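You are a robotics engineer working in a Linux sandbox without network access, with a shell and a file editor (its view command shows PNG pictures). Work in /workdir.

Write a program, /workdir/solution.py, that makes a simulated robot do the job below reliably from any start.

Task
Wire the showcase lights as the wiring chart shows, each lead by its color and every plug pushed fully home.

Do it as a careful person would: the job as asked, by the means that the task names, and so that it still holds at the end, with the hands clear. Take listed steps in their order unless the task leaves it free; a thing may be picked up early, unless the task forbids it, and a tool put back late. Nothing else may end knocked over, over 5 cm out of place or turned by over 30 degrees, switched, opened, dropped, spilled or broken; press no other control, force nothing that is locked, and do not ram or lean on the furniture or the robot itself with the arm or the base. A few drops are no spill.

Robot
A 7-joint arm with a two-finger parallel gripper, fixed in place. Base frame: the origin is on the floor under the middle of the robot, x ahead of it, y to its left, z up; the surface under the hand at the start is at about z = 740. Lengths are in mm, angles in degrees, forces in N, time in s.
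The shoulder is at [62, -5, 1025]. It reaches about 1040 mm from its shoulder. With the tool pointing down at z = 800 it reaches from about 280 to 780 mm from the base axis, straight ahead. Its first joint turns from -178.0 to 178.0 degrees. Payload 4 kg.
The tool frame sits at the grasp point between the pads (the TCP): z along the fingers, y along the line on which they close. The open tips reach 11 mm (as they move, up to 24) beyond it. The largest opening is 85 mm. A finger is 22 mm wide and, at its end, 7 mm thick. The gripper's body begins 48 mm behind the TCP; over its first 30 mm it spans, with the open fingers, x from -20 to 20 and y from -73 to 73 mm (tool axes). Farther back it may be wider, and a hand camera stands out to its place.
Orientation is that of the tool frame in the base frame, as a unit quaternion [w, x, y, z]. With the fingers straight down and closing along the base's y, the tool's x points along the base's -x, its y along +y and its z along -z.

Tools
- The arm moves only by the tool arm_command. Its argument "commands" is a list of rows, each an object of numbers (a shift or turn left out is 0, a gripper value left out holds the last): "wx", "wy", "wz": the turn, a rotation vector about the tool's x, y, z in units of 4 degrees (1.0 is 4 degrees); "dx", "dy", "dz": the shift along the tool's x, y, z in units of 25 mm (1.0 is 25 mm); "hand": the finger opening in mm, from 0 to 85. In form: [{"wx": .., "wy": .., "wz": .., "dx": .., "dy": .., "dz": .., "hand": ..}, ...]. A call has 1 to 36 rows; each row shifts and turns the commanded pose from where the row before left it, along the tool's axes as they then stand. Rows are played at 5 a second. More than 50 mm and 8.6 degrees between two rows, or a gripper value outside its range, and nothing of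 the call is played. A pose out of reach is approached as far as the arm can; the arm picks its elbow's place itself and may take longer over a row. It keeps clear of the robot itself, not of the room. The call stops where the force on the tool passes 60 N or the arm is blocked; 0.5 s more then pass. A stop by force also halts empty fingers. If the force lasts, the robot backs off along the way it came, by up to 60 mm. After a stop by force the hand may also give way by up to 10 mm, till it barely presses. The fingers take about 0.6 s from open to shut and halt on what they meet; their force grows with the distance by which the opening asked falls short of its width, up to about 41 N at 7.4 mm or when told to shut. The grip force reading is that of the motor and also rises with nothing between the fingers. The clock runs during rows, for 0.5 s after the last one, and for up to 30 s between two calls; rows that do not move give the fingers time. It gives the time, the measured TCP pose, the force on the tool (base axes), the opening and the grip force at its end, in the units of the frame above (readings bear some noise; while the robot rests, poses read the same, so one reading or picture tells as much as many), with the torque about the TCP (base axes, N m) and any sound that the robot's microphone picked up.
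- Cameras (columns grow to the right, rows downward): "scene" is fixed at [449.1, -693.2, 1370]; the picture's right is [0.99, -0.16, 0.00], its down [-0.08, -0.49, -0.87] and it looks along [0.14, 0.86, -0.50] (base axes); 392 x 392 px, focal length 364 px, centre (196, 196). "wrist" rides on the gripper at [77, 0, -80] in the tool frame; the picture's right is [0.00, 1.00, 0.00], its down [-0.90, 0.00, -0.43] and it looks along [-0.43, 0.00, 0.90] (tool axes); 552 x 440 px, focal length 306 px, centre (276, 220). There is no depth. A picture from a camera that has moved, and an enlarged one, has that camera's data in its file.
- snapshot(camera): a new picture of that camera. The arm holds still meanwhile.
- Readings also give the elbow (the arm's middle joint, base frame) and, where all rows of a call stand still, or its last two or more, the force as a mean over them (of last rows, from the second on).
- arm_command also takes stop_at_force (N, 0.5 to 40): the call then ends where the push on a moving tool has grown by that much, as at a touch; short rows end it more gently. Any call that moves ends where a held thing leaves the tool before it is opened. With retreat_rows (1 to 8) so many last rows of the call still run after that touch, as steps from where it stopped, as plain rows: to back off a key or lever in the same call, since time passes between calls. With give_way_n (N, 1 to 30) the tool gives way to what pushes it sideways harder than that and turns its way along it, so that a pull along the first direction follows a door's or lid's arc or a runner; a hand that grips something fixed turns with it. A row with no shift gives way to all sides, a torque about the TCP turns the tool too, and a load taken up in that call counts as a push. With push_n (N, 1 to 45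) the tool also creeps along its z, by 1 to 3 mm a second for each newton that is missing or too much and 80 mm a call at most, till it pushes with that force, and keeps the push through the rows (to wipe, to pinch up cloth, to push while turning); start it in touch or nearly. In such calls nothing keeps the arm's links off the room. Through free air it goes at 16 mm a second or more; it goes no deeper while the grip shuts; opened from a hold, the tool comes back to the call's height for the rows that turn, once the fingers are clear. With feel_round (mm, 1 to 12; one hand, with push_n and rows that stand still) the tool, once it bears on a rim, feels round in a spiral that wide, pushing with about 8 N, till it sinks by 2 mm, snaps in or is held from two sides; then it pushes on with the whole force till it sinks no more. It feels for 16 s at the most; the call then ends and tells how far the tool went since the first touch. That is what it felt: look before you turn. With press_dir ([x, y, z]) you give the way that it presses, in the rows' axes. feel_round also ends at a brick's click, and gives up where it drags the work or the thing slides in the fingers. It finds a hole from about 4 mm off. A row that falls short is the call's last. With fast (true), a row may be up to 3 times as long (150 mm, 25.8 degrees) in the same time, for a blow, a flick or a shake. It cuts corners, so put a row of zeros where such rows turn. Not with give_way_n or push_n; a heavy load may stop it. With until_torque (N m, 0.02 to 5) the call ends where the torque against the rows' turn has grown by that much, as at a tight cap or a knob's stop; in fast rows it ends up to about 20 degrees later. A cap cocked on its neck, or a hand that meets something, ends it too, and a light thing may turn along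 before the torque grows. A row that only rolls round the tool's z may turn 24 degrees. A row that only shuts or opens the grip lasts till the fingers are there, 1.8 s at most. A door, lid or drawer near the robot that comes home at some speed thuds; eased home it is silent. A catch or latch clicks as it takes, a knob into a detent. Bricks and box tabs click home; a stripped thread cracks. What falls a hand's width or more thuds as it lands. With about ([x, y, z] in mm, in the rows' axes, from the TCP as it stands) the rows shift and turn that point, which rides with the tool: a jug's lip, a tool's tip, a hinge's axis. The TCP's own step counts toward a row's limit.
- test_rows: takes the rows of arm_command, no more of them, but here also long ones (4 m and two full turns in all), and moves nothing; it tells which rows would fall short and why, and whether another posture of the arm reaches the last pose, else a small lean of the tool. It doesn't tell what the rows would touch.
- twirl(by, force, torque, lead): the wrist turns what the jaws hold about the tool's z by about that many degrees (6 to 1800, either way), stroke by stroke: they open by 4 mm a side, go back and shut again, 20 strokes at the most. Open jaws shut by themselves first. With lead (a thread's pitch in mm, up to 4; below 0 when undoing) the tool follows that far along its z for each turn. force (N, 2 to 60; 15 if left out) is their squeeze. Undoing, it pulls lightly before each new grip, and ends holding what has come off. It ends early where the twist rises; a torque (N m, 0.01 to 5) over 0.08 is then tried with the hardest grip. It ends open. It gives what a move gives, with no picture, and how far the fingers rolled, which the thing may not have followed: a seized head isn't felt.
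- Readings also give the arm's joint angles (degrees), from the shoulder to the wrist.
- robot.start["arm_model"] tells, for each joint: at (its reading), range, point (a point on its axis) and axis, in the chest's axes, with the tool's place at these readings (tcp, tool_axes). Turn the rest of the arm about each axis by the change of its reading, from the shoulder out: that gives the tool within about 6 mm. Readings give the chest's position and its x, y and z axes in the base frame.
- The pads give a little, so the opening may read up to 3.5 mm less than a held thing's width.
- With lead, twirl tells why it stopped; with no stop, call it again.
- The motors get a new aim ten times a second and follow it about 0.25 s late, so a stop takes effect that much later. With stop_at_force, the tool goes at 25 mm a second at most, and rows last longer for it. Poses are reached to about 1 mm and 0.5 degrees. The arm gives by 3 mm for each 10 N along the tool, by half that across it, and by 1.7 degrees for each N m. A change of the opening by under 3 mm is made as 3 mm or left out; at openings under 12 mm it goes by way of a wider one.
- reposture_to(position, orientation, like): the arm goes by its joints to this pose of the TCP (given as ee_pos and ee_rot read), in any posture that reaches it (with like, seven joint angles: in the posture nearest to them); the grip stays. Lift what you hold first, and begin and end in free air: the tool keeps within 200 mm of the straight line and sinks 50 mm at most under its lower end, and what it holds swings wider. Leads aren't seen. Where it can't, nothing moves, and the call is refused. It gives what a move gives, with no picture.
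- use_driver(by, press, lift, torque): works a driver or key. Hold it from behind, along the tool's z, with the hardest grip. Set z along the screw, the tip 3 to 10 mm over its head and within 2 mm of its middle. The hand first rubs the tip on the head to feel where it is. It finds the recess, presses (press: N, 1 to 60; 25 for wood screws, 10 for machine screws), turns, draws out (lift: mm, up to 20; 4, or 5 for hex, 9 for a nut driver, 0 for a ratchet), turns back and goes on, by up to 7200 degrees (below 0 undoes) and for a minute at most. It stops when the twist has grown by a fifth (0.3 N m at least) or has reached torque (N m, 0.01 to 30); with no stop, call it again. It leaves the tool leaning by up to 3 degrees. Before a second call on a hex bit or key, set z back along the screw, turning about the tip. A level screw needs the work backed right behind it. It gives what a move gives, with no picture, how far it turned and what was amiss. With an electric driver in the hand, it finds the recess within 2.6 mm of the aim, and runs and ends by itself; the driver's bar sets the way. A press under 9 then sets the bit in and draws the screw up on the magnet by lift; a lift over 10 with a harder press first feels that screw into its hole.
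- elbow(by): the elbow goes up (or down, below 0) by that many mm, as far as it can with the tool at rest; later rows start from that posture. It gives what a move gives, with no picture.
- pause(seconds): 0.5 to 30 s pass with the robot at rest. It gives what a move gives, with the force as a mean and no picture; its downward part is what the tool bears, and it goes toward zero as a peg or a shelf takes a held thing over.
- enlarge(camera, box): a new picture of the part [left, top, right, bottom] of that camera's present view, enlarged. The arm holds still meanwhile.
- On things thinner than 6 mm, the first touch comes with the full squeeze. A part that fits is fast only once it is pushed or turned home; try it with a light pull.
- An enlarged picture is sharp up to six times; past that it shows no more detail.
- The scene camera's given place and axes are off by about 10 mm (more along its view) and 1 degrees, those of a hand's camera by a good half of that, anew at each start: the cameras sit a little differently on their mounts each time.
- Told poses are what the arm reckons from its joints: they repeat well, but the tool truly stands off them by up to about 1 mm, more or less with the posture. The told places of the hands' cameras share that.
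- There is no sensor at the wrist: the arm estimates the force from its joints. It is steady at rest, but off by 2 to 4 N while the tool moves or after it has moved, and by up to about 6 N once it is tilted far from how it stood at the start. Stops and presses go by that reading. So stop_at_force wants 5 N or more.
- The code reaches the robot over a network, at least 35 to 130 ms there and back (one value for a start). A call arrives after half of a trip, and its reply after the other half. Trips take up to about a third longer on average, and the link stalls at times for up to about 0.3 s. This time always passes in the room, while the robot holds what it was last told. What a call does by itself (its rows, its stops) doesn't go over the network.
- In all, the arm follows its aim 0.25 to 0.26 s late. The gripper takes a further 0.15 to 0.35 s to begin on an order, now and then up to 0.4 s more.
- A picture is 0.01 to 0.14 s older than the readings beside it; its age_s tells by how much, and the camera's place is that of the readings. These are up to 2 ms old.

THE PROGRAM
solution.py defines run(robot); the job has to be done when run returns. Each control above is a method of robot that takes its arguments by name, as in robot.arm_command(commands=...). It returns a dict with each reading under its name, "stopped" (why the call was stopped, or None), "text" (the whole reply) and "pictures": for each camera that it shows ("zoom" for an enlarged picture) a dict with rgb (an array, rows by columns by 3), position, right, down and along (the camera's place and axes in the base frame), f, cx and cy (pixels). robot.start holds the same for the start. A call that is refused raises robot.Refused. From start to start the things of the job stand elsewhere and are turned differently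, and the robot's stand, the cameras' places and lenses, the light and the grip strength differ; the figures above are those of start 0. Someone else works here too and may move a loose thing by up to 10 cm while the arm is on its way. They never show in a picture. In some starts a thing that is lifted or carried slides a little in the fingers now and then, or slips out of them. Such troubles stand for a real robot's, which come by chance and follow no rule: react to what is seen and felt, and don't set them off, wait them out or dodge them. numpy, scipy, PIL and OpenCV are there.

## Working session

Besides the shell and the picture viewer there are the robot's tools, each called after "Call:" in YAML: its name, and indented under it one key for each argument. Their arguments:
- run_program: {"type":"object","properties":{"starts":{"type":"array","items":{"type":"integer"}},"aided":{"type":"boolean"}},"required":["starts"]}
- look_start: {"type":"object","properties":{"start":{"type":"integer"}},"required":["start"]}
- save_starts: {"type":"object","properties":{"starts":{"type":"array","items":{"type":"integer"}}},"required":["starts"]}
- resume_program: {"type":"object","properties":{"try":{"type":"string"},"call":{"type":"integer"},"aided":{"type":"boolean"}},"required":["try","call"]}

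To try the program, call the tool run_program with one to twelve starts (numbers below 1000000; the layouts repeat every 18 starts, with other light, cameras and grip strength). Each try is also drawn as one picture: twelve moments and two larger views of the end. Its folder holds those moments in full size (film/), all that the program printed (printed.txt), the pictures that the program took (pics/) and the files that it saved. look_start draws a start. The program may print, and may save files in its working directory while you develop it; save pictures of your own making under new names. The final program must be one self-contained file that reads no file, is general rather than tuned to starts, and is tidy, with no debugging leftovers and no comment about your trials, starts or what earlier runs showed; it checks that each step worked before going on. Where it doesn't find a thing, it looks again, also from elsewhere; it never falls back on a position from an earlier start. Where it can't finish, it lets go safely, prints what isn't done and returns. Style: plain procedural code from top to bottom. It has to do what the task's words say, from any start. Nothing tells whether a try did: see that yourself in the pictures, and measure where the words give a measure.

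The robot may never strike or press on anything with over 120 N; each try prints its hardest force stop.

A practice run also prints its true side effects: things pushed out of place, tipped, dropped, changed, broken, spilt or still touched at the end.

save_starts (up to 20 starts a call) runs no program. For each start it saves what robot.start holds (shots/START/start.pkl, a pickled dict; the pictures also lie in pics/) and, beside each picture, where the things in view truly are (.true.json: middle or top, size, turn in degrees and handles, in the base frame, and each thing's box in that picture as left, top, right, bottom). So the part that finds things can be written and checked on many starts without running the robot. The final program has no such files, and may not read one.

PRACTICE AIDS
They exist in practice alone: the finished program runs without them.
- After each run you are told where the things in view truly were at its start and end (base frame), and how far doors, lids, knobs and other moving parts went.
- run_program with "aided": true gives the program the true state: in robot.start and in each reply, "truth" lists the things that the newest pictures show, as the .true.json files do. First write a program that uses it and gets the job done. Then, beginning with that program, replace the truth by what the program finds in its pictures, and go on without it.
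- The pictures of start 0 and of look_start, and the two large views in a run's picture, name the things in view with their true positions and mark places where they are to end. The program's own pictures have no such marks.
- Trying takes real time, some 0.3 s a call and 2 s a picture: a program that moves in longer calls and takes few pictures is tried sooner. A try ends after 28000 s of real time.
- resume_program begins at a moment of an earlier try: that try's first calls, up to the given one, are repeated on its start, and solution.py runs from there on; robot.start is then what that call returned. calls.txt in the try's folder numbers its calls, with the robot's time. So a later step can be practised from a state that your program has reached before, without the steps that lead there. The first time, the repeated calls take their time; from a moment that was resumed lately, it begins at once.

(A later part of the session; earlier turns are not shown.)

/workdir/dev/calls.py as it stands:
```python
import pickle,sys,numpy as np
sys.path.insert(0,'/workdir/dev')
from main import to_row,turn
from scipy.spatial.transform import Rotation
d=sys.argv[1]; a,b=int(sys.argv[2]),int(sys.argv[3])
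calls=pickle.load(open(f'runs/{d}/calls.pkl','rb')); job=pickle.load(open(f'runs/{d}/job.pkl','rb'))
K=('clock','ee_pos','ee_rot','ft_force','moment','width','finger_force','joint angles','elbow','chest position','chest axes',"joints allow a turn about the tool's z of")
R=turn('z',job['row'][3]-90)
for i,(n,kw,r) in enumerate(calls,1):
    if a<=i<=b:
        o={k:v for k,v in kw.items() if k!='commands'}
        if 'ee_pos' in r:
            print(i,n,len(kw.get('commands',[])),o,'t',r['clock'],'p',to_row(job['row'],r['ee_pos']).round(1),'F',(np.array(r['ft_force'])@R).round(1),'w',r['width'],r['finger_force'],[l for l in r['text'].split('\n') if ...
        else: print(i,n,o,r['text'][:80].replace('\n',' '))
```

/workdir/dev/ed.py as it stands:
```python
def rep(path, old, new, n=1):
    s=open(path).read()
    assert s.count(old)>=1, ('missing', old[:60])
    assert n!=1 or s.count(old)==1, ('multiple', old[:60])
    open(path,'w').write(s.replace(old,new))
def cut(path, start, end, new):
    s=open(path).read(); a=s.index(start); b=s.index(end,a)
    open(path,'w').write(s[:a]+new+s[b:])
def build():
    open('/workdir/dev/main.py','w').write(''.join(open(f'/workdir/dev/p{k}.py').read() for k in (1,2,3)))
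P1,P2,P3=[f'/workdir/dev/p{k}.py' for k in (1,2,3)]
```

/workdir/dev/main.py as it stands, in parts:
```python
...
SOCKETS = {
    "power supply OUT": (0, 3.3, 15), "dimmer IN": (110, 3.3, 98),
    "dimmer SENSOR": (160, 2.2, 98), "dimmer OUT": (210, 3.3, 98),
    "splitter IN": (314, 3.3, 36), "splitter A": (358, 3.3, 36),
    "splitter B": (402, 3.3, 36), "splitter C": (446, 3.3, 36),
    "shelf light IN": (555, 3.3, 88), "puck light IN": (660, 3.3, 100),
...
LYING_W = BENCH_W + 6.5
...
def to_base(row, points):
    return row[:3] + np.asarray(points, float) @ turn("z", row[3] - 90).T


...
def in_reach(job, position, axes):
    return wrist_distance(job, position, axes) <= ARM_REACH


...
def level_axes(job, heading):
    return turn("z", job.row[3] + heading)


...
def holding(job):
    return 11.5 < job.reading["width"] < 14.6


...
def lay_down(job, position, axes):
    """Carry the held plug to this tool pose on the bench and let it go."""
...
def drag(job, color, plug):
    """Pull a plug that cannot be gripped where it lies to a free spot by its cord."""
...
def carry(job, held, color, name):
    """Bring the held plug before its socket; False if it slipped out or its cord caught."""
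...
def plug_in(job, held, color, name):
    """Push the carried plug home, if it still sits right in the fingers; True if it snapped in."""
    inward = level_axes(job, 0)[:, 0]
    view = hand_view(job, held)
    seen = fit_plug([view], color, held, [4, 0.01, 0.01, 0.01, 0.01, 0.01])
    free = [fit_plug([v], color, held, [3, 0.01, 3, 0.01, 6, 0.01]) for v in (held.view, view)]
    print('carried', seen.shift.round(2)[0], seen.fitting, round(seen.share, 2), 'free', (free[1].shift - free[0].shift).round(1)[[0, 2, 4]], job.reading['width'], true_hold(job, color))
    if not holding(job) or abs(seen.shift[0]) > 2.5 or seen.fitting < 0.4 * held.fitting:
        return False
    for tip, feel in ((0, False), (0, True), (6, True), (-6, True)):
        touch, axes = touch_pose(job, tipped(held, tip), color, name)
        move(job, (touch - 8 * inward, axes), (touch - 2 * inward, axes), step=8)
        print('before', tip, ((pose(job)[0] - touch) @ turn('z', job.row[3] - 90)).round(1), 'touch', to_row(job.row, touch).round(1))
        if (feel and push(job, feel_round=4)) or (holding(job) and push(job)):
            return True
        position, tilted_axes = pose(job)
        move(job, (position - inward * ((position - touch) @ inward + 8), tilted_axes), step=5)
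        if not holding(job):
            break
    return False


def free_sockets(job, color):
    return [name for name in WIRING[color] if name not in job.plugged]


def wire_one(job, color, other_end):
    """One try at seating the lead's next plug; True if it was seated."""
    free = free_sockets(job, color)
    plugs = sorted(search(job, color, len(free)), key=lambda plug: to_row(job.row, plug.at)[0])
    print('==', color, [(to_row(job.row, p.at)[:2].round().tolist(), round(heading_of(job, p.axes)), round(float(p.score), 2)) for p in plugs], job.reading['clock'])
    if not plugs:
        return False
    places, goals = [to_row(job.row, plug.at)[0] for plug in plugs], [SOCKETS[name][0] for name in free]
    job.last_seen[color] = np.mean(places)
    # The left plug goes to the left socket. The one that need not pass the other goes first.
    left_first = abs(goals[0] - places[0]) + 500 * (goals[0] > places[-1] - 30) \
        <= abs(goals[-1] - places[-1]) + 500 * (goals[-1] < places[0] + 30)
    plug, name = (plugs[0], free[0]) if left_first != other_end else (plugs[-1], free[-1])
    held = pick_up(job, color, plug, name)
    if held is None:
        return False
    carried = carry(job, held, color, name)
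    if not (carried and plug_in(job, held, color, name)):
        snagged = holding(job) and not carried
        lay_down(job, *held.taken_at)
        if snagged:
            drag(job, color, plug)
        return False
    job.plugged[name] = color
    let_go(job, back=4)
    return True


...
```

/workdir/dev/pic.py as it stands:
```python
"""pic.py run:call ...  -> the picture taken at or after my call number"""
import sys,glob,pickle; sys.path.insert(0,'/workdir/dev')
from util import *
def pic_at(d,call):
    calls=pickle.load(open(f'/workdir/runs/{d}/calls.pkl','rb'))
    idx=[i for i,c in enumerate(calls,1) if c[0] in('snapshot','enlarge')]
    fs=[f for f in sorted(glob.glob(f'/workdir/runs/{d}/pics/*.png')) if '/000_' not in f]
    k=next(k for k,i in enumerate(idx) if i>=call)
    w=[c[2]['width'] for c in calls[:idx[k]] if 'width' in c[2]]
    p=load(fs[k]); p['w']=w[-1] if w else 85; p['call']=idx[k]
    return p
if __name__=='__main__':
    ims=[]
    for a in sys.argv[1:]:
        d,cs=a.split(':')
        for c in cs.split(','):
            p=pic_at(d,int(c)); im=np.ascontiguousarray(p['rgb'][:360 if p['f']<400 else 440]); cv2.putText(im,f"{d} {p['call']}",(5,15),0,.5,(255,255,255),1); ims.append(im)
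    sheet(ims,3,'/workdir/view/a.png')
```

Call:
run_program:
  starts: [36,37,38,39,40,41,45,46,48,50]
  aided: true

```text
start 36: the program ran to its end; ended at 483 s after 234 calls; force stops 0; side effects: none; picture: runs/021_start36/film.png
truly, at the start (base frame, mm): red lead middle [440.0, 119.0, 744.0]; red plug middle [492.0, 209.0, 746.0], turned -48.0 degrees; red plug middle [535.0, 162.0, 746.0], turned -48.0 degrees; blue lead middle [527.0, 86.0, 744.0]; blue plug middle [593.0, 166.0, 746.0], turned -57.0 degrees; blue plug middle [627.0, 112.0, 746.0], turned -57.0 degrees; yellow lead middle [576.0, -85.0, 744.0]; yellow plug middle [658.0, -21.0, 746.0], turned -70.0 degrees; yellow plug middle [680.0, -82.0, 746.0], turned -70.0 degrees; green lead middle [691.0, -80.0, 744.0]; green plug middle [713.0, 22.0, 746.0], turned -30.0 degrees; green plug middle [769.0, -11.0, 746.0], turned -30.0 degrees; sensor lead middle [331.0, 250.0, 743.0]; black plug middle [465.0, 277.0, 746.0], turned -39.0 degrees; wiring chart middle [804.0, 325.0, 873.0], turned -55.0 degrees
truly, at the end (base frame, mm): red lead middle [424.0, 257.0, 758.0]; red plug middle [451.0, 366.0, 771.0], turned -45.0 degrees; red plug middle [529.0, 288.0, 771.0], turned -45.0 degrees; blue lead middle [568.0, 112.0, 757.0]; blue plug middle [599.0, 218.0, 771.0], turned -45.0 degrees; blue plug middle [673.0, 144.0, 771.0], turned -45.0 degrees; yellow lead middle [716.0, -20.0, 756.0]; yellow plug middle [704.0, 113.0, 771.0], turned -44.0 degrees; yellow plug middle [843.0, -26.0, 771.0], turned -45.0 degrees; green lead middle [782.0, -77.0, 757.0]; green plug middle [766.0, 51.0, 771.0], turned -45.0 degrees; green plug middle [918.0, -101.0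, 771.0], turned -45.0 degrees; sensor lead middle [394.0, 249.0, 750.0]; black plug middle [566.0, 255.0, 771.0], turned -45.0 degrees; wiring chart middle [804.0, 325.0, 873.0], turned -55.0 degrees

start 37: the program ran to its end; ended at 1273 s after 549 calls; force stops 0; side effects: none; picture: runs/021_start37/film.png
truly, at the start (base frame, mm): red lead middle [415.0, 179.0, 744.0]; red plug middle [491.0, 251.0, 746.0], turned -65.0 degrees; red plug middle [519.0, 193.0, 746.0], turned -65.0 degrees; blue lead middle [527.0, 68.0, 744.0]; blue plug middle [558.0, 168.0, 746.0], turned -35.0 degrees; blue plug middle [610.0, 132.0, 746.0], turned -35.0 degrees; yellow lead middle [519.0, -90.0, 743.0]; yellow plug middle [544.0, 11.0, 746.0], turned -32.0 degrees; yellow plug middle [598.0, -23.0, 746.0], turned -32.0 degrees; green lead middle [718.0, -179.0, 744.0]; green plug middle [720.0, -75.0, 746.0], turned -19.0 degrees; green plug middle [780.0, -96.0, 746.0], turned -19.0 degrees; sensor lead middle [276.0, 276.0, 743.0]; black plug middle [402.0, 281.0, 746.0], turned -45.0 degrees; wiring chart middle [697.0, 443.0, 873.0], turned -29.0 degrees
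truly, at the end (base frame, mm): red lead middle [387.0, 294.0, 757.0]; red plug middle [416.0, 401.0, 771.0], turned -45.0 degrees; red plug middle [493.0, 324.0, 771.0], turned -45.0 degrees; blue lead middle [532.0, 148.0, 757.0]; blue plug middle [564.0, 253.0, 771.0], turned -45.0 degrees; blue plug middle [638.0, 179.0, 771.0], turned -45.0 degrees; yellow lead middle [678.0, 18.0, 756.0]; yellow plug middle [669.0, 148.0, 771.0], turned -45.0 degrees; yellow plug middle [808.0, 9.0, 771.0], turned -45.0 degrees; green lead middle [749.0, -48.0, 760.0]; green plug middle [731.0, 86.0, 771.0], turned -45.0 degrees; green plug middle [882.0, -65.0, 771.0], turned -45.0 degrees; sensor lead middle [373.0, 280.0, 753.0]; black plug middle [530.0, 290.0, 771.0], turned -45.0 degrees; wiring chart middle [697.0, 443.0, 873.0], turned -29.0 degrees

start 38: the program ran to its end; ended at 799 s after 389 calls; force stops 0; side effects: none; picture: runs/021_start38/film.png
truly, at the start (base frame, mm): red lead middle [472.0, 250.0, 744.0]; red plug middle [502.0, 352.0, 746.0], turned -33.0 degrees; red plug middle [553.0, 314.0, 746.0], turned -32.0 degrees; blue lead middle [535.0, 202.0, 745.0]; blue plug middle [635.0, 238.0, 746.0], turned -84.0 degrees; blue plug middle [630.0, 196.0, 746.0], turned -71.0 degrees; yellow lead middle [525.0, 14.0, 744.0]; yellow plug middle [581.0, 102.0, 746.0], turned -50.0 degrees; yellow plug middle [622.0, 53.0, 746.0], turned -50.0 degrees; green lead middle [604.0, -94.0, 743.0]; green plug middle [678.0, -21.0, 746.0], turned -63.0 degrees; green plug middle [707.0, -78.0, 746.0], turned -63.0 degrees; sensor lead middle [281.0, 351.0, 743.0]; black plug middle [414.0, 359.0, 746.0], turned -50.0 degrees
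truly, at the end (base frame, mm): red lead middle [387.0, 365.0, 757.0]; red plug middle [416.0, 472.0, 771.0], turned -45.0 degrees; red plug middle [493.0, 394.0, 771.0], turned -45.0 degrees; blue lead middle [532.0, 219.0, 757.0]; blue plug middle [564.0, 324.0, 771.0], turned -45.0 degrees; blue plug middle [638.0, 250.0, 771.0], turned -45.0 degrees; yellow lead middle [678.0, 89.0, 756.0]; yellow plug middle [669.0, 219.0, 771.0], turned -45.0 degrees; yellow plug middle [808.0, 80.0, 771.0], turned -45.0 degrees; green lead middle [749.0, 23.0, 761.0]; green plug middle [731.0, 157.0, 771.0], turned -45.0 degrees; green plug middle [882.0, 6.0, 771.0], turned -45.0 degrees; sensor lead middle [372.0, 351.0, 752.0]; black plug middle [530.0, 361.0, 771.0], turned -46.0 degrees

start 39: the program ran to its end; ended at 2408 s after 1002 calls; force stops 0; side effects: none; picture: runs/021_start39/film.png
truly, at the start (base frame, mm): red lead middle [290.0, 202.0, 744.0]; red plug middle [341.0, 293.0, 746.0], turned -48.0 degrees; red plug middle [385.0, 245.0, 746.0], turned -48.0 degrees; blue lead middle [410.0, 191.0, 744.0]; blue plug middle [438.0, 291.0, 746.0], turned -33.0 degrees; blue plug middle [491.0, 256.0, 746.0], turned -33.0 degrees; yellow lead middle [463.0, 99.0, 744.0]; yellow plug middle [559.0, 141.0, 746.0], turned -84.0 degrees; yellow plug middle [566.0, 78.0, 746.0], turned -84.0 degrees; green lead middle [514.0, -74.0, 743.0]; green plug middle [602.0, -19.0, 746.0], turned -76.0 degrees; green plug middle [618.0, -81.0, 746.0], turned -76.0 degrees; sensor lead middle [207.0, 349.0, 743.0]; black plug middle [336.0, 357.0, 746.0], turned -46.0 degrees; wiring chart middle [609.0, 536.0, 873.0], turned -39.0 degrees
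truly, at the end (base frame, mm): red lead middle [315.0, 366.0, 757.0]; red plug middle [345.0, 472.0, 771.0], turned -45.0 degrees; red plug middle [422.0, 394.0, 771.0], turned -45.0 degrees; blue lead middle [462.0, 218.0, 756.0]; blue plug middle [493.0, 324.0, 771.0], turned -45.0 degrees; blue plug middle [567.0, 250.0, 771.0], turned -45.0 degrees; yellow lead middle [607.0, 88.0, 757.0]; yellow plug middle [598.0, 219.0, 771.0], turned -44.0 degrees; yellow plug middle [737.0, 80.0, 771.0], turned -45.0 degrees; green lead middle [679.0, 22.0, 760.0]; green plug middle [660.0, 157.0, 771.0], turned -45.0 degrees; green plug middle [811.0, 5.0, 771.0], turned -45.0 degrees; sensor lead middle [287.0, 351.0, 752.0]; black plug middle [359.0, 386.0, 750.0], turned 10.0 degrees; wiring chart middle [609.0, 536.0, 873.0], turned -39.0 degrees

start 40: the program ran to its end; ended at 674 s after 357 calls; force stops 0; side effects: none; picture: runs/021_start40/film.png
truly, at the start (base frame, mm): red lead middle [427.0, 204.0, 744.0]; red plug middle [491.0, 286.0, 746.0], turned -56.0 degrees; red plug middle [527.0, 233.0, 746.0], turned -56.0 degrees; blue lead middle [454.0, 69.0, 744.0]; blue plug middle [517.0, 152.0, 746.0], turned -55.0 degrees; blue plug middle [553.0, 100.0, 747.0], turned -55.0 degrees; yellow lead middle [563.0, 87.0, 743.0]; yellow plug middle [613.0, 181.0, 746.0], turned -77.0 degrees; yellow plug middle [627.0, 119.0, 746.0], turned -77.0 degrees; green lead middle [733.0, -176.0, 744.0]; green plug middle [716.0, -74.0, 746.0], turned -8.0 degrees; green plug middle [779.0, -83.0, 746.0], turned -8.0 degrees; sensor lead middle [291.0, 290.0, 743.0]; black plug middle [424.0, 322.0, 746.0], turned -45.0 degrees
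truly, at the end (base frame, mm): red lead middle [388.0, 292.0, 757.0]; red plug middle [416.0, 401.0, 771.0], turned -45.0 degrees; red plug middle [493.0, 324.0, 771.0], turned -45.0 degrees; blue lead middle [533.0, 148.0, 757.0]; blue plug middle [564.0, 253.0, 771.0], turned -45.0 degrees; blue plug middle [638.0, 179.0, 771.0], turned -45.0 degrees; yellow lead middle [695.0, 15.0, 758.0]; yellow plug middle [669.0, 148.0, 771.0], turned -45.0 degrees; yellow plug middle [808.0, 9.0, 771.0], turned -45.0 degrees; green lead middle [749.0, -47.0, 755.0]; green plug middle [731.0, 86.0, 770.0], turned -45.0 degrees; green plug middle [882.0, -65.0, 771.0], turned -45.0 degrees; sensor lead middle [359.0, 283.0, 750.0]; black plug middle [530.0, 290.0, 771.0], turned -45.0 degrees

start 41: the program ran to its end; ended at 592 s after 292 calls; force stops 0; side effects: none; picture: runs/021_start41/film.png
truly, at the start (base frame, mm): red lead middle [341.0, -113.0, 744.0]; red plug middle [445.0, -127.0, 746.0], turned -115.0 degrees; red plug middle [418.0, -185.0, 746.0], turned -115.0 degrees; blue lead middle [307.0, -284.0, 745.0]; blue plug middle [405.0, -248.0, 746.0], turned -87.0 degrees; blue plug middle [407.0, -312.0, 746.0], turned -87.0 degrees; yellow lead middle [337.0, -347.0, 744.0]; yellow plug middle [439.0, -369.0, 746.0], turned -120.0 degrees; yellow plug middle [407.0, -425.0, 746.0], turned -120.0 degrees; green lead middle [322.0, -552.0, 744.0]; green plug middle [401.0, -485.0, 746.0], turned -67.0 degrees; green plug middle [426.0, -544.0, 746.0], turned -67.0 degrees; sensor lead middle [346.0, 56.0, 743.0]; black plug middle [447.0, -3.0, 746.0], turned -82.0 degrees
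truly, at the end (base frame, mm): red lead middle [431.0, -19.0, 758.0]; red plug middle [528.0, 40.0, 771.0], turned -90.0 degrees; red plug middle [528.0, -70.0, 771.0], turned -90.0 degrees; blue lead middle [431.0, -222.0, 758.0]; blue plug middle [528.0, -170.0, 771.0], turned -90.0 degrees; blue plug middle [527.0, -274.0, 772.0], turned -90.0 degrees; yellow lead middle [442.0, -417.0, 756.0]; yellow plug middle [528.0, -318.0, 771.0], turned -90.0 degrees; yellow plug middle [528.0, -515.0, 771.0], turned -90.0 degrees; green lead middle [446.0, -514.0, 760.0]; green plug middle [528.0, -406.0, 771.0], turned -90.0 degrees; green plug middle [528.0, -620.0, 771.0], turned -90.0 degrees; sensor lead middle [404.0, -5.0, 750.0]; black plug middle [530.0, -120.0, 771.0], turned -90.0 degrees; wiring chart middle [759.0, -206.0, 873.0], turned -110.0 degrees

start 45: the program ran to its end; ended at 537 s after 273 calls; force stops 0; side effects: none; picture: runs/021_start45/film.png
truly, at the start (base frame, mm): red lead middle [286.0, 393.0, 744.0]; red plug middle [216.0, 471.0, 746.0], turned 24.0 degrees; red plug middle [274.0, 497.0, 746.0], turned 24.0 degrees; blue lead middle [301.0, 257.0, 743.0]; blue plug middle [237.0, 340.0, 746.0], turned 20.0 degrees; blue plug middle [297.0, 362.0, 746.0], turned 20.0 degrees; yellow lead middle [400.0, 374.0, 744.0]; yellow plug middle [422.0, 476.0, 746.0], turned -30.0 degrees; yellow plug middle [477.0, 444.0, 746.0], turned -30.0 degrees; green lead middle [589.0, 346.0, 744.0]; green plug middle [624.0, 444.0, 746.0], turned -38.0 degrees; green plug middle [675.0, 405.0, 746.0], turned -38.0 degrees; sensor lead middle [51.0, 362.0, 743.0]; black plug middle [125.0, 479.0, 746.0], turned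 -5.0 degrees; wiring chart middle [298.0, 756.0, 873.0], turned 3.0 degrees
truly, at the end (base frame, mm): red lead middle [118.0, 431.0, 758.0]; red plug middle [60.0, 528.0, 771.0], turned 0.0 degrees; red plug middle [170.0, 528.0, 771.0], turned 0.0 degrees; blue lead middle [315.0, 432.0, 761.0]; blue plug middle [270.0, 528.0, 771.0], turned 0.0 degrees; blue plug middle [374.0, 528.0, 771.0], turned 0.0 degrees; yellow lead middle [517.0, 442.0, 758.0]; yellow plug middle [418.0, 528.0, 771.0], turned 0.0 degrees; yellow plug middle [615.0, 527.0, 771.0], turned 0.0 degrees; green lead middle [614.0, 446.0, 758.0]; green plug middle [506.0, 527.0, 771.0], turned 0.0 degrees; green plug middle [720.0, 527.0, 771.0], turned 0.0 degrees; sensor lead middle [104.0, 404.0, 750.0]; black plug middle [220.0, 530.0, 771.0], turned 0.0 degrees; wiring chart middle [298.0, 756.0, 873.0], turned 3.0 degrees

start 46: the program ran to its end; ended at 545 s after 279 calls; force stops 0; side effects: none; picture: runs/021_start46/film.png
truly, at the start (base frame, mm): red lead middle [503.0, 180.0, 744.0]; red plug middle [508.0, 285.0, 746.0], turned -20.0 degrees; red plug middle [568.0, 262.0, 746.0], turned -20.0 degrees; blue lead middle [526.0, 84.0, 744.0]; blue plug middle [568.0, 180.0, 746.0], turned -41.0 degrees; blue plug middle [615.0, 137.0, 746.0], turned -42.0 degrees; yellow lead middle [659.0, 58.0, 744.0]; yellow plug middle [697.0, 155.0, 746.0], turned -39.0 degrees; yellow plug middle [747.0, 114.0, 746.0], turned -39.0 degrees; green lead middle [624.0, -107.0, 743.0]; green plug middle [709.0, -47.0, 746.0], turned -73.0 degrees; green plug middle [728.0, -108.0, 746.0], turned -72.0 degrees; sensor lead middle [330.0, 309.0, 743.0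]; black plug middle [468.0, 314.0, 746.0], turned -42.0 degrees
truly, at the end (base frame, mm): red lead middle [423.0, 328.0, 758.0]; red plug middle [451.0, 437.0, 771.0], turned -45.0 degrees; red plug middle [529.0, 359.0, 771.0], turned -45.0 degrees; blue lead middle [568.0, 183.0, 758.0]; blue plug middle [599.0, 288.0, 771.0], turned -45.0 degrees; blue plug middle [673.0, 215.0, 771.0], turned -45.0 degrees; yellow lead middle [713.0, 54.0, 756.0]; yellow plug middle [704.0, 184.0, 771.0], turned -45.0 degrees; yellow plug middle [843.0, 44.0, 771.0], turned -46.0 degrees; green lead middle [784.0, -13.0, 760.0]; green plug middle [766.0, 121.0, 770.0], turned -44.0 degrees; green plug middle [917.0, -30.0, 771.0], turned -46.0 degrees; sensor lead middle [394.0, 319.0, 750.0]; black plug middle [566.0, 325.0, 771.0], turned -45.0 degrees; wiring chart middle [769.0, 443.0, 873.0], turned -56.0 degrees

start 48: the program ran to its end; ended at 760 s after 359 calls; force stops 0; side effects: none; picture: runs/021_start48/film.png
truly, at the start (base frame, mm): red lead middle [525.0, 185.0, 744.0]; red plug middle [544.0, 287.0, 746.0], turned -28.0 degrees; red plug middle [600.0, 257.0, 746.0], turned -28.0 degrees; blue lead middle [396.0, 137.0, 744.0]; blue plug middle [471.0, 209.0, 746.0], turned -64.0 degrees; blue plug middle [501.0, 149.0, 747.0], turned -65.0 degrees; yellow lead middle [541.0, -14.0, 744.0]; yellow plug middle [627.0, 44.0, 746.0], turned -74.0 degrees; yellow plug middle [645.0, -17.0, 746.0], turned -74.0 degrees; green lead middle [743.0, -78.0, 744.0]; green plug middle [756.0, 25.0, 746.0], turned -25.0 degrees; green plug middle [814.0, -3.0, 746.0], turned -25.0 degrees; sensor lead middle [317.0, 301.0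, 743.0]; black plug middle [448.0, 286.0, 746.0], turned -42.0 degrees
truly, at the end (base frame, mm): red lead middle [424.0, 327.0, 758.0]; red plug middle [451.0, 437.0, 771.0], turned -45.0 degrees; red plug middle [529.0, 359.0, 771.0], turned -45.0 degrees; blue lead middle [568.0, 183.0, 757.0]; blue plug middle [599.0, 288.0, 771.0], turned -45.0 degrees; blue plug middle [673.0, 215.0, 771.0], turned -45.0 degrees; yellow lead middle [713.0, 53.0, 761.0]; yellow plug middle [704.0, 184.0, 771.0], turned -45.0 degrees; yellow plug middle [843.0, 44.0, 771.0], turned -45.0 degrees; green lead middle [799.0, 2.0, 760.0]; green plug middle [766.0, 121.0, 771.0], turned -44.0 degrees; sensor lead middle [394.0, 319.0, 751.0]; black plug middle [566.0, 325.0, 771.0], turned -45.0 degrees

start 50: the program ran to its end; ended at 509 s after 270 calls; force stops 0; side effects: none; picture: runs/021_start50/film.png
truly, at the start (base frame, mm): red lead middle [408.0, 247.0, 744.0]; red plug middle [485.0, 318.0, 746.0], turned -65.0 degrees; red plug middle [512.0, 260.0, 746.0], turned -65.0 degrees; blue lead middle [468.0, 89.0, 744.0]; blue plug middle [549.0, 154.0, 746.0], turned -69.0 degrees; blue plug middle [572.0, 95.0, 746.0], turned -69.0 degrees; yellow lead middle [557.0, -47.0, 744.0]; yellow plug middle [607.0, 45.0, 746.0], turned -46.0 degrees; yellow plug middle [651.0, -1.0, 746.0], turned -46.0 degrees; green lead middle [664.0, -12.0, 744.0]; green plug middle [749.0, 48.0, 746.0], turned -73.0 degrees; green plug middle [768.0, -14.0, 746.0], turned -73.0 degrees; sensor lead middle [288.0, 296.0, 743.0]; black plug middle [410.0, 343.0, 746.0], turned -44.0 degrees; wiring chart middle [742.0, 376.0, 873.0], turned -40.0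 degrees
truly, at the end (base frame, mm): red lead middle [388.0, 292.0, 758.0]; red plug middle [416.0, 401.0, 771.0], turned -45.0 degrees; red plug middle [493.0, 324.0, 771.0], turned -46.0 degrees; blue lead middle [533.0, 148.0, 757.0]; blue plug middle [564.0, 253.0, 771.0], turned -45.0 degrees; blue plug middle [638.0, 179.0, 771.0], turned -45.0 degrees; yellow lead middle [680.0, 16.0, 756.0]; yellow plug middle [669.0, 148.0, 771.0], turned -44.0 degrees; yellow plug middle [808.0, 9.0, 771.0], turned -45.0 degrees; green lead middle [747.0, -42.0, 757.0]; green plug middle [731.0, 86.0, 771.0], turned -45.0 degrees; green plug middle [882.0, -65.0, 771.0], turned -45.0 degrees; sensor lead middle [360.0, 283.0, 750.0]; black plug middle [530.0, 290.0, 771.0], turned -45.0 degrees; wiring chart middle [742.0, 376.0, 873.0], turned -40.0 degrees
```

```bash
cd /workdir && grep "INJECT\|== black\|hover black\|drag\|slide\|slid\|amiss\|at cord\|cord grip\|pushed.*160\|no drag\|stopped\|held.*True" runs/021_start39/log.txt | cut -c1-175 | head -75; grep "seated puck" runs/021_start48/log.txt | cut -c1-200
```

```text
[31] INJECT slide -2.5 0
[95] INJECT drop 3 0.0
[116] == black [([74.0, -103.0], 0, 1.0)] 249.7
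[118] hover black [  74.9 -104.   -25.8] -2 lean 0 0 share 0.79 covered False crowded False fits True ('err', [0.2, -0.1, -0.7], 0, 'tilt', 90, 'z', 746.0)
[122] INJECT slide -2.5 -8
[131] == black [([58.0, -65.0], 40, 0.91)] 282.9
[133] hover black [ 57.9 -67.2 -25.8] 34 lean 0 0 share 0.75 covered False crowded False fits True ('err', [1.7, 0.2, -3.7], 0, 'tilt', 78, 'z', 749.0)
[145] pushed {'feel_round': 4} [159.5 -20.4  24.2] [ 0.6 -0.6 -0.1] 320.1 ['mean force: [-7.33, -7.01, 0.24]', 'the tool went since the first touch: [4.1, 4.5, 4.0]', 'stopped
[151] pushed {'feel_round': 4} [159.5 -20.8  18.1] [-0.5 -1.2 -1.4] 338.5 ['mean force: [-6.55, -6.86, -1.29]', 'the tool went since the first touch: [3.2, 3.3, 0.4]', 'stoppe
[157] pushed {'feel_round': 4} [160.4 -20.2  20.1] [-1.8 -5.9  0.3] 366.4 ['mean force: [-6.21, -5.2, 0.43]', 'the tool went since the first touch: [1.6, 0.4, -0.7]']
[159] pushed {} [160.3 -18.9  20.2] [ -2.9 -23.8   5.4] 371.2 ['mean force: [-17.16, -13.2, 4.81]']
[168] == black [([61.0, -65.0], 60, 0.96)] 390.8
[170] hover black [ 59.9 -67.3 -25.8] 55 lean 0 0 share 0.75 covered False crowded False fits True ('err', [1.2, 0.1, -4.7], 1, 'tilt', 75, 'z', 750.0)
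[178] pushed {} [160.1 -26.3  20.3] [ -1.6 -24.   10. ] 413.9 ['mean force: [-15.11, -13.11, 7.68]']
[182] pushed {'feel_round': 4} [159.9 -21.3  24.8] [ 0.8 -3.7  0.6] 425.3 ['mean force: [-6.71, -8.12, 0.37]', 'the tool went since the first touch: [4.2, 3.3, 6.0]', 'stopped
[188] pushed {'feel_round': 4} [159.3 -22.2  21.9] [ 0.1 -1.8 -1.4] 444.8 ['mean force: [-7.45, -7.85, -1.87]', 'the tool went since the first touch: [3.7, 4.1, 3.3]', 'stoppe
[194] pushed {'feel_round': 4} [159.5 -18.   26.5] [-0.7 -3.8  3.1] 461.2 ['mean force: [-9.23, -9.28, 2.14]', 'the tool went since the first touch: [3.5, 3.7, 4.3]', 'stopped
[205] == black [([62.0, -64.0], 60, 0.94)] 485.7
[207] hover black [ 60.9 -66.6 -25.8] 58 lean 0 0 share 0.72 covered False crowded False fits True ('err', [2.0, -0.3, -4.7], 1, 'tilt', 73, 'z', 750.0)
[215] pushed {} [160. -25.  17.] [  0.5 -24.3   4.4] 508.9 ['mean force: [-14.46, -13.93, 4.77]']
[219] pushed {'feel_round': 4} [159.4 -19.   25.6] [-0.  -0.8  0.6] 520.5 ['mean force: [-9.04, -8.88, 2.1]', 'the tool went since the first touch: [4.9, 4.9, 5.1]', 'stopped 
[225] pushed {'feel_round': 4} [160.  -22.3  21.6] [-0.6 -2.5 -0.8] 540.5 ['mean force: [-8.64, -6.54, 0.6]', 'the tool went since the first touch: [3.3, 3.2, 2.4]', 'stopped 
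[231] pushed {'feel_round': 4} [159.1 -16.7  27.1] [ 1.5 -0.5  0. ] 556.9 ['mean force: [-8.72, -9.17, 1.62]', 'the tool went since the first touch: [4.4, 4.3, 4.9]', 'stopped
[267] INJECT drop 3 14.0
[274] drag yellow 40 [ 414. -148.  -29.] -55 [ 385. -168.  -29.] 1
[276] at cord [ 0.1 -0.   0.4] [0.3, 0.0, 0.0] None
[277] cord grip 6.5 23.4
[278] dragged 6.5 [0.0, -1.6, -0.7] None
[322] INJECT drop 3 13.7
[329] drag green 44 [ 554. -157.  -29.] 68 [ 586. -171.  -29.] -1
[331] at cord [0.2 0.2 0.5] [-0.8, -0.1, 0.5] None
[332] cord grip 6.8 23.4
[333] dragged 6.8 [0.5, 0.0, -2.4] None
[366] amiss ['dimmer SENSOR']
[368] == black [([63.0, -63.0], 60, 0.94)] 850.9
[370] hover black [ 62.3 -66.2 -25.8] 58 lean 0 0 share 0.75 covered False crowded False fits True ('err', [1.4, 0.6, -4.7], 0, 'tilt', 73, 'z', 750.0)
[382] pushed {'feel_round': 4} [159.5 -21.4  25.1] [-0.  -3.8  0.3] 883.4 ['mean force: [-8.98, -8.66, 1.92]', 'the tool went since the first touch: [3.7, 3.7, 4.6]', 'stopped
[388] pushed {'feel_round': 4} [159.8 -23.7  21.2] [ 0.8 -0.8 -1.2] 904.9 ['mean force: [-7.92, -6.98, 0.25]', 'the tool went since the first touch: [3.8, 4.1, 4.0]', 'stopped
[394] pushed {'feel_round': 4} [159.9 -17.5  27.7] [-0.4 -3.3  1.7] 921.1 ['mean force: [-7.72, -7.67, 1.08]', 'the tool went since the first touch: [4.7, 4.7, 7.3]', 'stopped
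[405] == black [([64.0, -62.0], 60, 0.94)] 945.7
[407] hover black [ 63.9 -65.6 -25.8] 58 lean 0 0 share 0.74 covered False crowded False fits True ('err', [1.7, -0.0, -4.7], 1, 'tilt', 72, 'z', 750.0)
[411] INJECT slide -4.0 0
[420] == black [([64.0, -61.0], 60, 0.95)] 980.3
[422] hover black [ 63.2 -63.5 -25.8] 57 lean 0 0 share 0.72 covered False crowded False fits True ('err', [1.6, -0.0, -4.7], 1, 'tilt', 73, 'z', 750.0)
[434] pushed {'feel_round': 4} [159.7 -20.6  25.4] [ 1.1 -1.6 -0.4] 1012.5 ['mean force: [-8.11, -8.93, 2.21]', 'the tool went since the first touch: [4.0, 4.1, 4.2]', 'stoppe
[440] pushed {'feel_round': 4} [159.9 -22.5  22.5] [ 0.5 -1.1 -0.9] 1029.0 ['mean force: [-8.63, -7.48, 1.07]', 'the tool went since the first touch: [4.1, 4.6, 4.2]', 'stoppe
[446] pushed {'feel_round': 4} [159.7 -17.2  27.9] [ 0.2 -2.8 -1.4] 1045.7 ['mean force: [-8.23, -7.83, 0.76]', 'the tool went since the first touch: [4.4, 5.0, 7.3]', 'stoppe
[457] == black [([65.0, -61.0], 60, 0.95)] 1070.3
[459] hover black [ 64.2 -63.8 -25.8] 57 lean 0 0 share 0.75 covered False crowded False fits True ('err', [1.8, 0.5, -4.7], 1, 'tilt', 72, 'z', 750.0)
[471] pushed {'feel_round': 4} [159.9 -21.1  25.1] [-0.2 -3.5  2. ] 1104.4 ['mean force: [-7.11, -7.31, 0.59]', 'the tool went since the first touch: [3.1, 3.9, 6.8]', 'stoppe
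[473] pushed {} [160.1 -19.4  25.3] [ -0.7 -23.4  10. ] 1109.2 ['mean force: [-15.44, -14.63, 9.09]']
[477] pushed {'feel_round': 4} [160.1 -22.8  21.2] [ 0.8 -2.5  0.3] 1124.6 ['mean force: [-8.01, -7.18, 0.71]', 'the tool went since the first touch: [4.0, 3.6, 3.6]', 'stoppe
[479] pushed {} [160.2 -22.   21.4] [ -0.5 -24.2   7.9] 1129.5 ['mean force: [-15.55, -15.39, 8.11]']
[483] pushed {'feel_round': 4} [159.  -16.7  27.3] [ 0.9 -0.1  6.9] 1141.2 ['mean force: [-7.57, -8.79, 1.59]', 'the tool went since the first touch: [3.5, 5.9, 7.4]', 'stoppe
[508] amiss ['dimmer SENSOR']
[510] == black [([66.0, -61.0], 60, 0.95)] 1184.5
[512] hover black [ 65.5 -64.  -25.8] 57 lean 0 0 share 0.74 covered False crowded False fits True ('err', [1.6, -0.3, -4.7], 1, 'tilt', 72, 'z', 750.0)
[520] pushed {} [160.3 -25.9  16.8] [ -0.2 -23.5   4.7] 1207.5 ['mean force: [-14.36, -13.74, 4.39]']
[524] pushed {'feel_round': 4} [159.6 -20.2  25.5] [-0.6 -1.8 -1.5] 1219.8 ['mean force: [-8.17, -7.04, 0.46]', 'the tool went since the first touch: [4.8, 4.7, 7.1]', 'stoppe
[536] pushed {'feel_round': 4} [160.1 -17.7  27.2] [-0.7 -2.   3.5] 1264.3 ['mean force: [-8.49, -7.45, 1.25]', 'the tool went since the first touch: [4.9, 4.1, 8.4]', 'stoppe
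[538] pushed {} [160.3 -16.5  27.5] [ -2.3 -23.8   8.5] 1269.1 ['mean force: [-16.67, -13.47, 7.59]']
[547] == black [([67.0, -61.0], 60, 0.95)] 1288.7
[549] hover black [ 66.2 -64.1 -25.8] 57 lean 0 0 share 0.74 covered False crowded False fits True ('err', [1.1, 0.4, -4.7], 1, 'tilt', 72, 'z', 750.0)
[561] pushed {'feel_round': 4} [160.3 -21.8  26.5] [ 0.3 -3.5  0. ] 1323.2 ['mean force: [-7.73, -6.9, 1.13]', 'the tool went since the first touch: [4.0, 3.0, 7.9]', 'stopped
[563] pushed {} [160.  -20.1  26.4] [  0.5 -23.    9. ] 1328.0 ['mean force: [-14.53, -15.1, 7.79]']
[567] pushed {'feel_round': 4} [159.8 -23.4  22.6] [ 1.3 -2.1 -0.7] 1337.3 ['mean force: [-7.93, -8.79, 2.49]', 'the tool went since the first touch: [3.8, 3.8, 3.4]', 'stoppe
[573] pushed {'feel_round': 4} [159.4 -18.7  27.9] [-0.1 -1.5 -0.7] 1353.5 ['mean force: [-6.88, -6.69, 0.25]', 'the tool went since the first touch: [3.8, 4.1, 6.7]', 'stoppe
[584] == black [([68.0, -60.0], 60, 0.95)] 1377.8
[586] hover black [ 67.5 -62.9 -25.8] 56 lean 0 0 share 0.76 covered False crowded False fits True ('err', [1.1, 0.6, -4.7], 0, 'tilt', 71, 'z', 750.0)
[598] pushed {'feel_round': 4} [159.9 -22.8  25.1] [-0.5 -3.   2.2] 1411.7 ['mean force: [-7.27, -7.77, 1.17]', 'the tool went since the first touch: [3.5, 3.3, 5.4]', 'stoppe
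[600] pushed {} [160.  -21.3  24.9] [ -1.  -24.    9.9] 1416.5 ['mean force: [-15.77, -14.35, 9.01]']
[610] pushed {'feel_round': 4} [159.7 -18.7  27.9] [ 1.1 -1.6 -0.6] 1456.0 ['mean force: [-7.75, -8.66, 2.1]', 'the tool went since the first touch: [4.7, 4.6, 7.8]', 'stopped
[612] pushed {} [160.  -17.5  28. ] [  0.3 -23.5   7.1] 1460.8 ['mean force: [-14.72, -15.31, 6.55]']
[621] == black [([68.0, -59.0], 60, 0.95)] 1480.1
[623] hover black [ 67.8 -62.4 -25.8] 56 lean 0 0 share 0.75 covered False crowded False fits True ('err', [1.1, 0.0, -4.7], 1, 'tilt', 71, 'z', 750.0)
[324] seated puck light IN [ 0.58  0.46  0.    0.23 -0.    2.85] 59 0.7 top 117 ('err', [0.2, -0.2, 2.6], 0, 'tilt', 92, 'z', 770.0)
[357] seated puck light IN [ 0.6   0.44  0.    0.08 -0.    2.83] 59 0.7 top 117 ('err', [0.2, -0.2, 2.6], 1, 'tilt', 92, 'z', 770.0)
```

```bash
cd /workdir && python3 dev/pic.py 021_start39:116,131,133,168,170,174; sed -n '/\[116\]/,/\[140\]/p' runs/021_start39/log.txt | cut -c1-200; python3 dev/calls.py 021_start39 121 130 | cut -c1-220
```

```text
[116] == black [([74.0, -103.0], 0, 1.0)] 249.7
[118] hover black [  74.9 -104.   -25.8] -2 lean 0 0 share 0.79 covered False crowded False fits True ('err', [0.2, -0.1, -0.7], 0, 'tilt', 90, 'z', 746.0)
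[121] grip [-0.6, 0.6, -0.5] 13.1 24.5 [76.4, 46.1, 36.8, 106.9, 139.2, -41.0, 27.3] None
[122] held [-2.8 -0.  19.4] 1.31 26 0.62 False ('true centre', [-3.2, 0.0, 17.9], 'tilt', 91, 'dyaw', 0)
[122] INJECT slide -2.5 -8
[124] carried -4.33 15 0.58 free [ 0.6 -0.9  3.1] 12.8 ('true centre', [-2.7, 0.1, 17.8], 'tilt', 83, 'dyaw', 0)
[131] == black [([58.0, -65.0], 40, 0.91)] 282.9
[133] hover black [ 57.9 -67.2 -25.8] 34 lean 0 0 share 0.75 covered False crowded False fits True ('err', [1.7, 0.2, -3.7], 0, 'tilt', 78, 'z', 749.0)
[136] grip [-0.1, -0.2, -0.7] 13.1 24.9 [72.6, 47.5, 30.0, 98.6, 147.6, -43.0, 52.8] None
[137] held [-2.1  0.  19.6] 0.53 18 0.42 False ('true centre', [-1.8, -0.7, 16.0], 'tilt', 78, 'dyaw', 0)
[139] carried 0.01 17 0.4 free [-0.1  0.3  1.1] 12.8 ('true centre', [-2.5, -0.4, 16.2], 'tilt', 78, 'dyaw', 0)
[140] before 0 [-0.3 -2.3 -0.3] touch [160.1 -30.1  19.5]
121 arm_command 3 {} t 258.5 p [  74.7 -105.5   -6.2] F [-0.8  0.  -0.5] w 13.1 24.5 ['mean force: [-0.63, 0.53, -0.56]']
122 enlarge {'camera': 'wrist', 'box': [196, 270, 346, 390]} 3.67 times; it has an f, cx and cy of its own
123 arm_command 13 {'stop_at_force': 10} t 267.2 p [160.6 -38.2  16.9] F [-0.1 -0.6 -0.3] w 12.8 25.0 ['mean force: [-0.47, -0.37, -0.35]']
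124 enlarge {'camera': 'wrist', 'box': [195, 277, 345, 397]} 3.67 times; it has an f, cx and cy of its own
125 arm_command 5 {'stop_at_force': 10} t 269.7 p [160.2 -62.6  37.7] F [ 0.4  0.1 -0.5] w 12.8 24.4 ['mean force: [0.3, -0.25, -0.45]']
126 arm_command 9 {'stop_at_force': 10} t 274.6 p [  75.4 -106.    39. ] F [ 0.1  0.6 -0.8] w 12.8 24.6 ['mean force: [0.49, 0.37, -0.78]']
127 arm_command 5 {'stop_at_force': 10} t 277.3 p [  74.5 -105.4   -4.8] F [ 0.4 -0.1 -0.3] w 12.8 25.1 ['mean force: [0.29, -0.32, -0.35]']
128 arm_command 3 {} t 278.7 p [  74.5 -105.4   -4.8] F [ 0.2 -0.2 -0.3] w 25.9 0.1 ['mean force: [0.05, -0.25, -0.3]']
129 arm_command 7 {} t 280.7 p [  74.1 -105.2   56.4] F [-1.1 -0.6 -0.5] w 25.9 0.0 ['mean force: [-1.09, 0.36, -0.25]']
130 arm_command 8 {} t 282.9 p [  80.1 -121.   209.7] F [ 0.1 -0.6 -0.9] w 85.1 0.0 ['mean force: [-0.3, -0.76, -0.13]']
```

View /workdir/view/a.png

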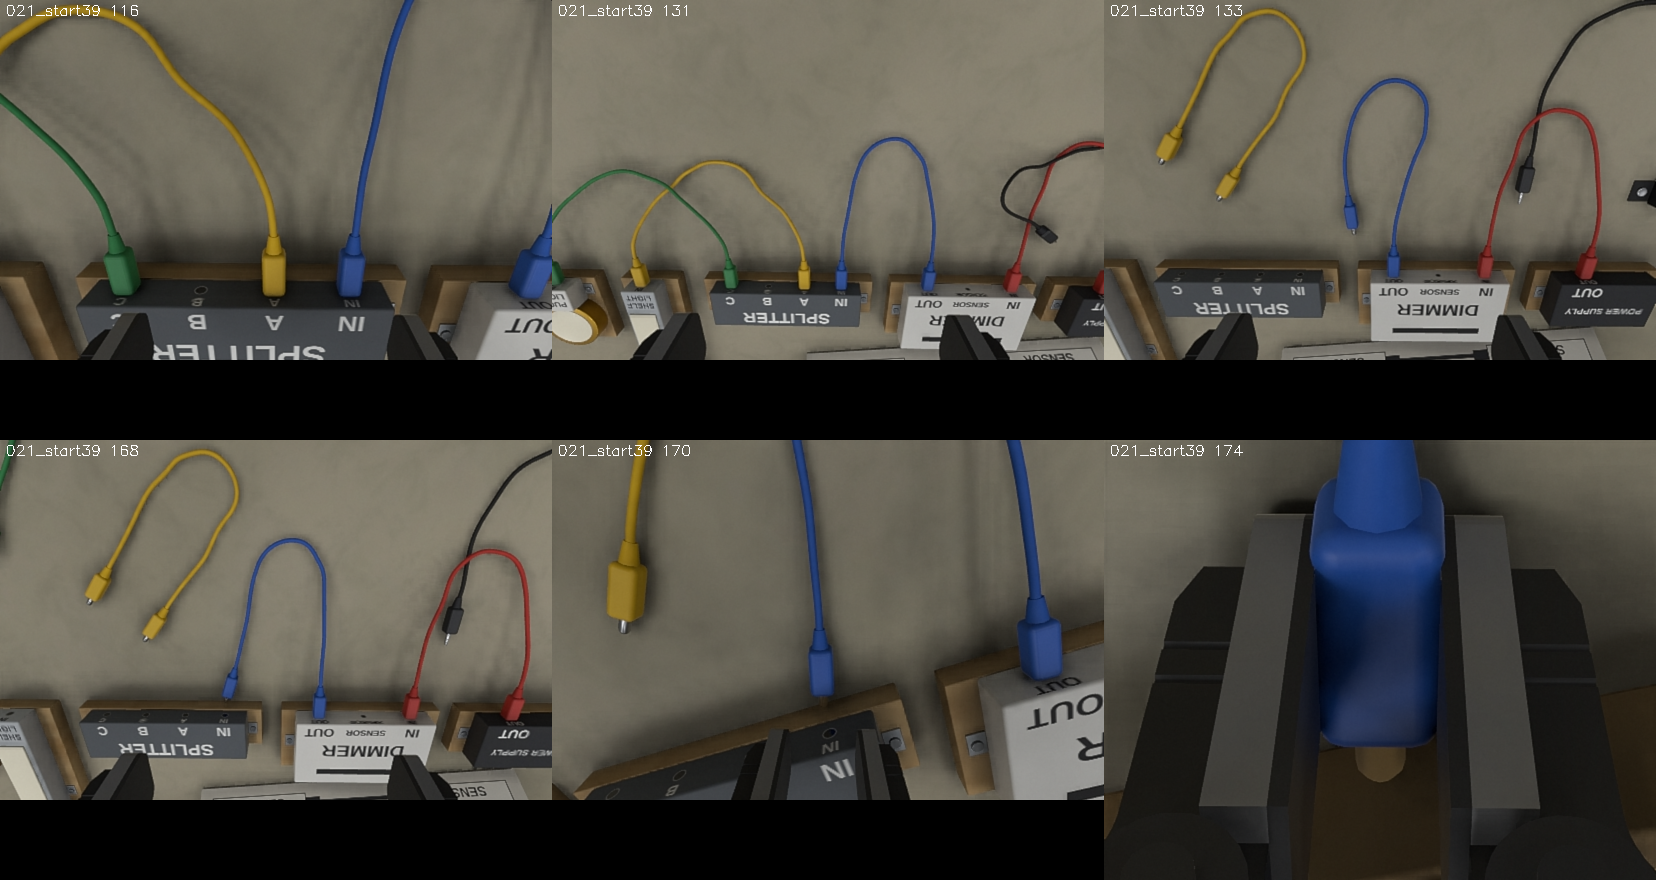

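```bash
cd /workdir && python3 dev/sm.py 021_start37 | cut -c1-170 | grep -v "pushed\|carried" | head -70; ls runs/021_start39/pics | head -5;  ls runs/021_start39/pics | wc -l
```

```text
# runs/021_start37
[65] INJECT drop 3 0.0
[92] INJECT drop 2 0.0
[119] INJECT slide -2.5 -8
[134] INJECT slide 2.5 8
[186] INJECT slide 2.5 8
[195] park green for yellow [ 553. -135.] 20 riding False gap 19 cost 43.0 (array([ 577., -147.]), 14)
[231] INJECT slide -2.5 -8
[301] amiss ['dimmer SENSOR']
[465] amiss ['dimmer SENSOR']
[547] amiss []
000_scene.json
000_scene.png
000_wrist.json
000_wrist.png
009_wrist.json
366
```

```bash
cd /workdir && grep "hover black" runs/021_start37/log.txt | cut -c1-190; ls runs/021_start39/pics | tail -4; cat > /tmp/e.py <<'EOF'
import sys; sys.path.insert(0,'/workdir/dev')
from ed import *
rep(P3,'((0, False), (0, True), (6, True), (-6, True))','((0, False), (0, True), (6, True), (-6, True), (12, True))')
rep(P3,'''def free_sockets(job, color):''','''def resting_pose(job, held, name):
    """Tool pose that lays the held plug down before its socket, away from where it was taken."""
    axes = level_axes(job, 0) @ held.axes.T
    for v in (-55, -100):
        position = to_base(job.row, [SOCKETS[name][0], v, LYING_W]) - axes @ held.at
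        if np.linalg.norm(position - held.taken_at[0]) > 25 and in_reach(job, position, axes):
            return position, axes
    return held.taken_at


def free_sockets(job, color):''')
cut(P3,'    carried = carry(job, held, color, name)','    job.plugged[name] = color','''    if not carry(job, held, color, name):
        snagged = holding(job)
        lay_down(job, *held.taken_at)
        if snagged:
            drag(job, color, plug)
        return False
    if not plug_in(job, held, color, name):
        lay_down(job, *resting_pose(job, held, name))
        return False
''')
build()
s=open('/workdir/dev/pic.py').read()
s=s.replace("sorted(glob.glob(f'/workdir/runs/{d}/pics/*.png'))","sorted(glob.glob(f'/workdir/runs/{d}/pics/*.png'),key=lambda f:int(f.split('/')[-1].split('_')[0]))")
open('/workdir/dev/pic.py','w').write(s)
EOF
python3 /tmp/e.py
```

```text
[115] hover black [  75.2 -110.7  -25.8] -1 lean 0 0 share 0.79 covered False crowded True fits True ('err', [-0.7, 0.9, 0.8], 0, 'tilt', 90, 'z', 746.0)
[130] hover black [ 57.7 -75.7 -25.8] 37 lean 0 0 share 0.71 covered False crowded False fits True ('err', [0.6, 1.0, -2.2], 0, 'tilt', 78, 'z', 749.0)
[145] hover black [ 57.7 -74.9 -25.8] 47 lean 0 0 share 0.76 covered False crowded False fits True ('err', [0.5, 1.7, -3.2], 0, 'tilt', 73, 'z', 750.0)
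[182] hover black [ 60.6 -74.5 -25.8] 56 lean 0 0 share 0.74 covered False crowded False fits True ('err', [0.8, 1.6, -3.2], 0, 'tilt', 73, 'z', 750.0)
[305] hover black [ 59.4 -74.9 -25.8] 60 lean 0 0 share 0.72 covered False crowded False fits True ('err', [1.6, 1.6, -3.2], 0, 'tilt', 73, 'z', 750.0)
[342] hover black [ 60.6 -75.2 -25.8] 62 lean 0 0 share 0.73 covered False crowded False fits True ('err', [1.7, 2.0, -3.2], 0, 'tilt', 72, 'z', 750.0)
[379] hover black [ 60.7 -76.1 -25.8] 64 lean 0 0 share 0.77 covered False crowded False fits True ('err', [1.9, 1.6, -3.2], 0, 'tilt', 72, 'z', 750.0)
[416] hover black [ 61.1 -77.1 -25.8] 66 lean 0 0 share 0.76 covered False crowded False fits True ('err', [1.7, 1.0, -3.2], 1, 'tilt', 74, 'z', 750.0)
[469] hover black [ 61.1 -77.9 -25.8] 67 lean 0 0 share 0.72 covered False crowded False fits True ('err', [2.3, 1.4, -3.2], 1, 'tilt', 74, 'z', 750.0)
[506] hover black [ 62.8 -79.7 -25.8] 67 lean 0 0 share 0.72 covered False crowded False fits True ('err', [1.5, 0.7, -3.2], 1, 'tilt', 74, 'z', 750.0)
982_zoom.json
982_zoom.png
984_zoom.json
984_zoom.png
```

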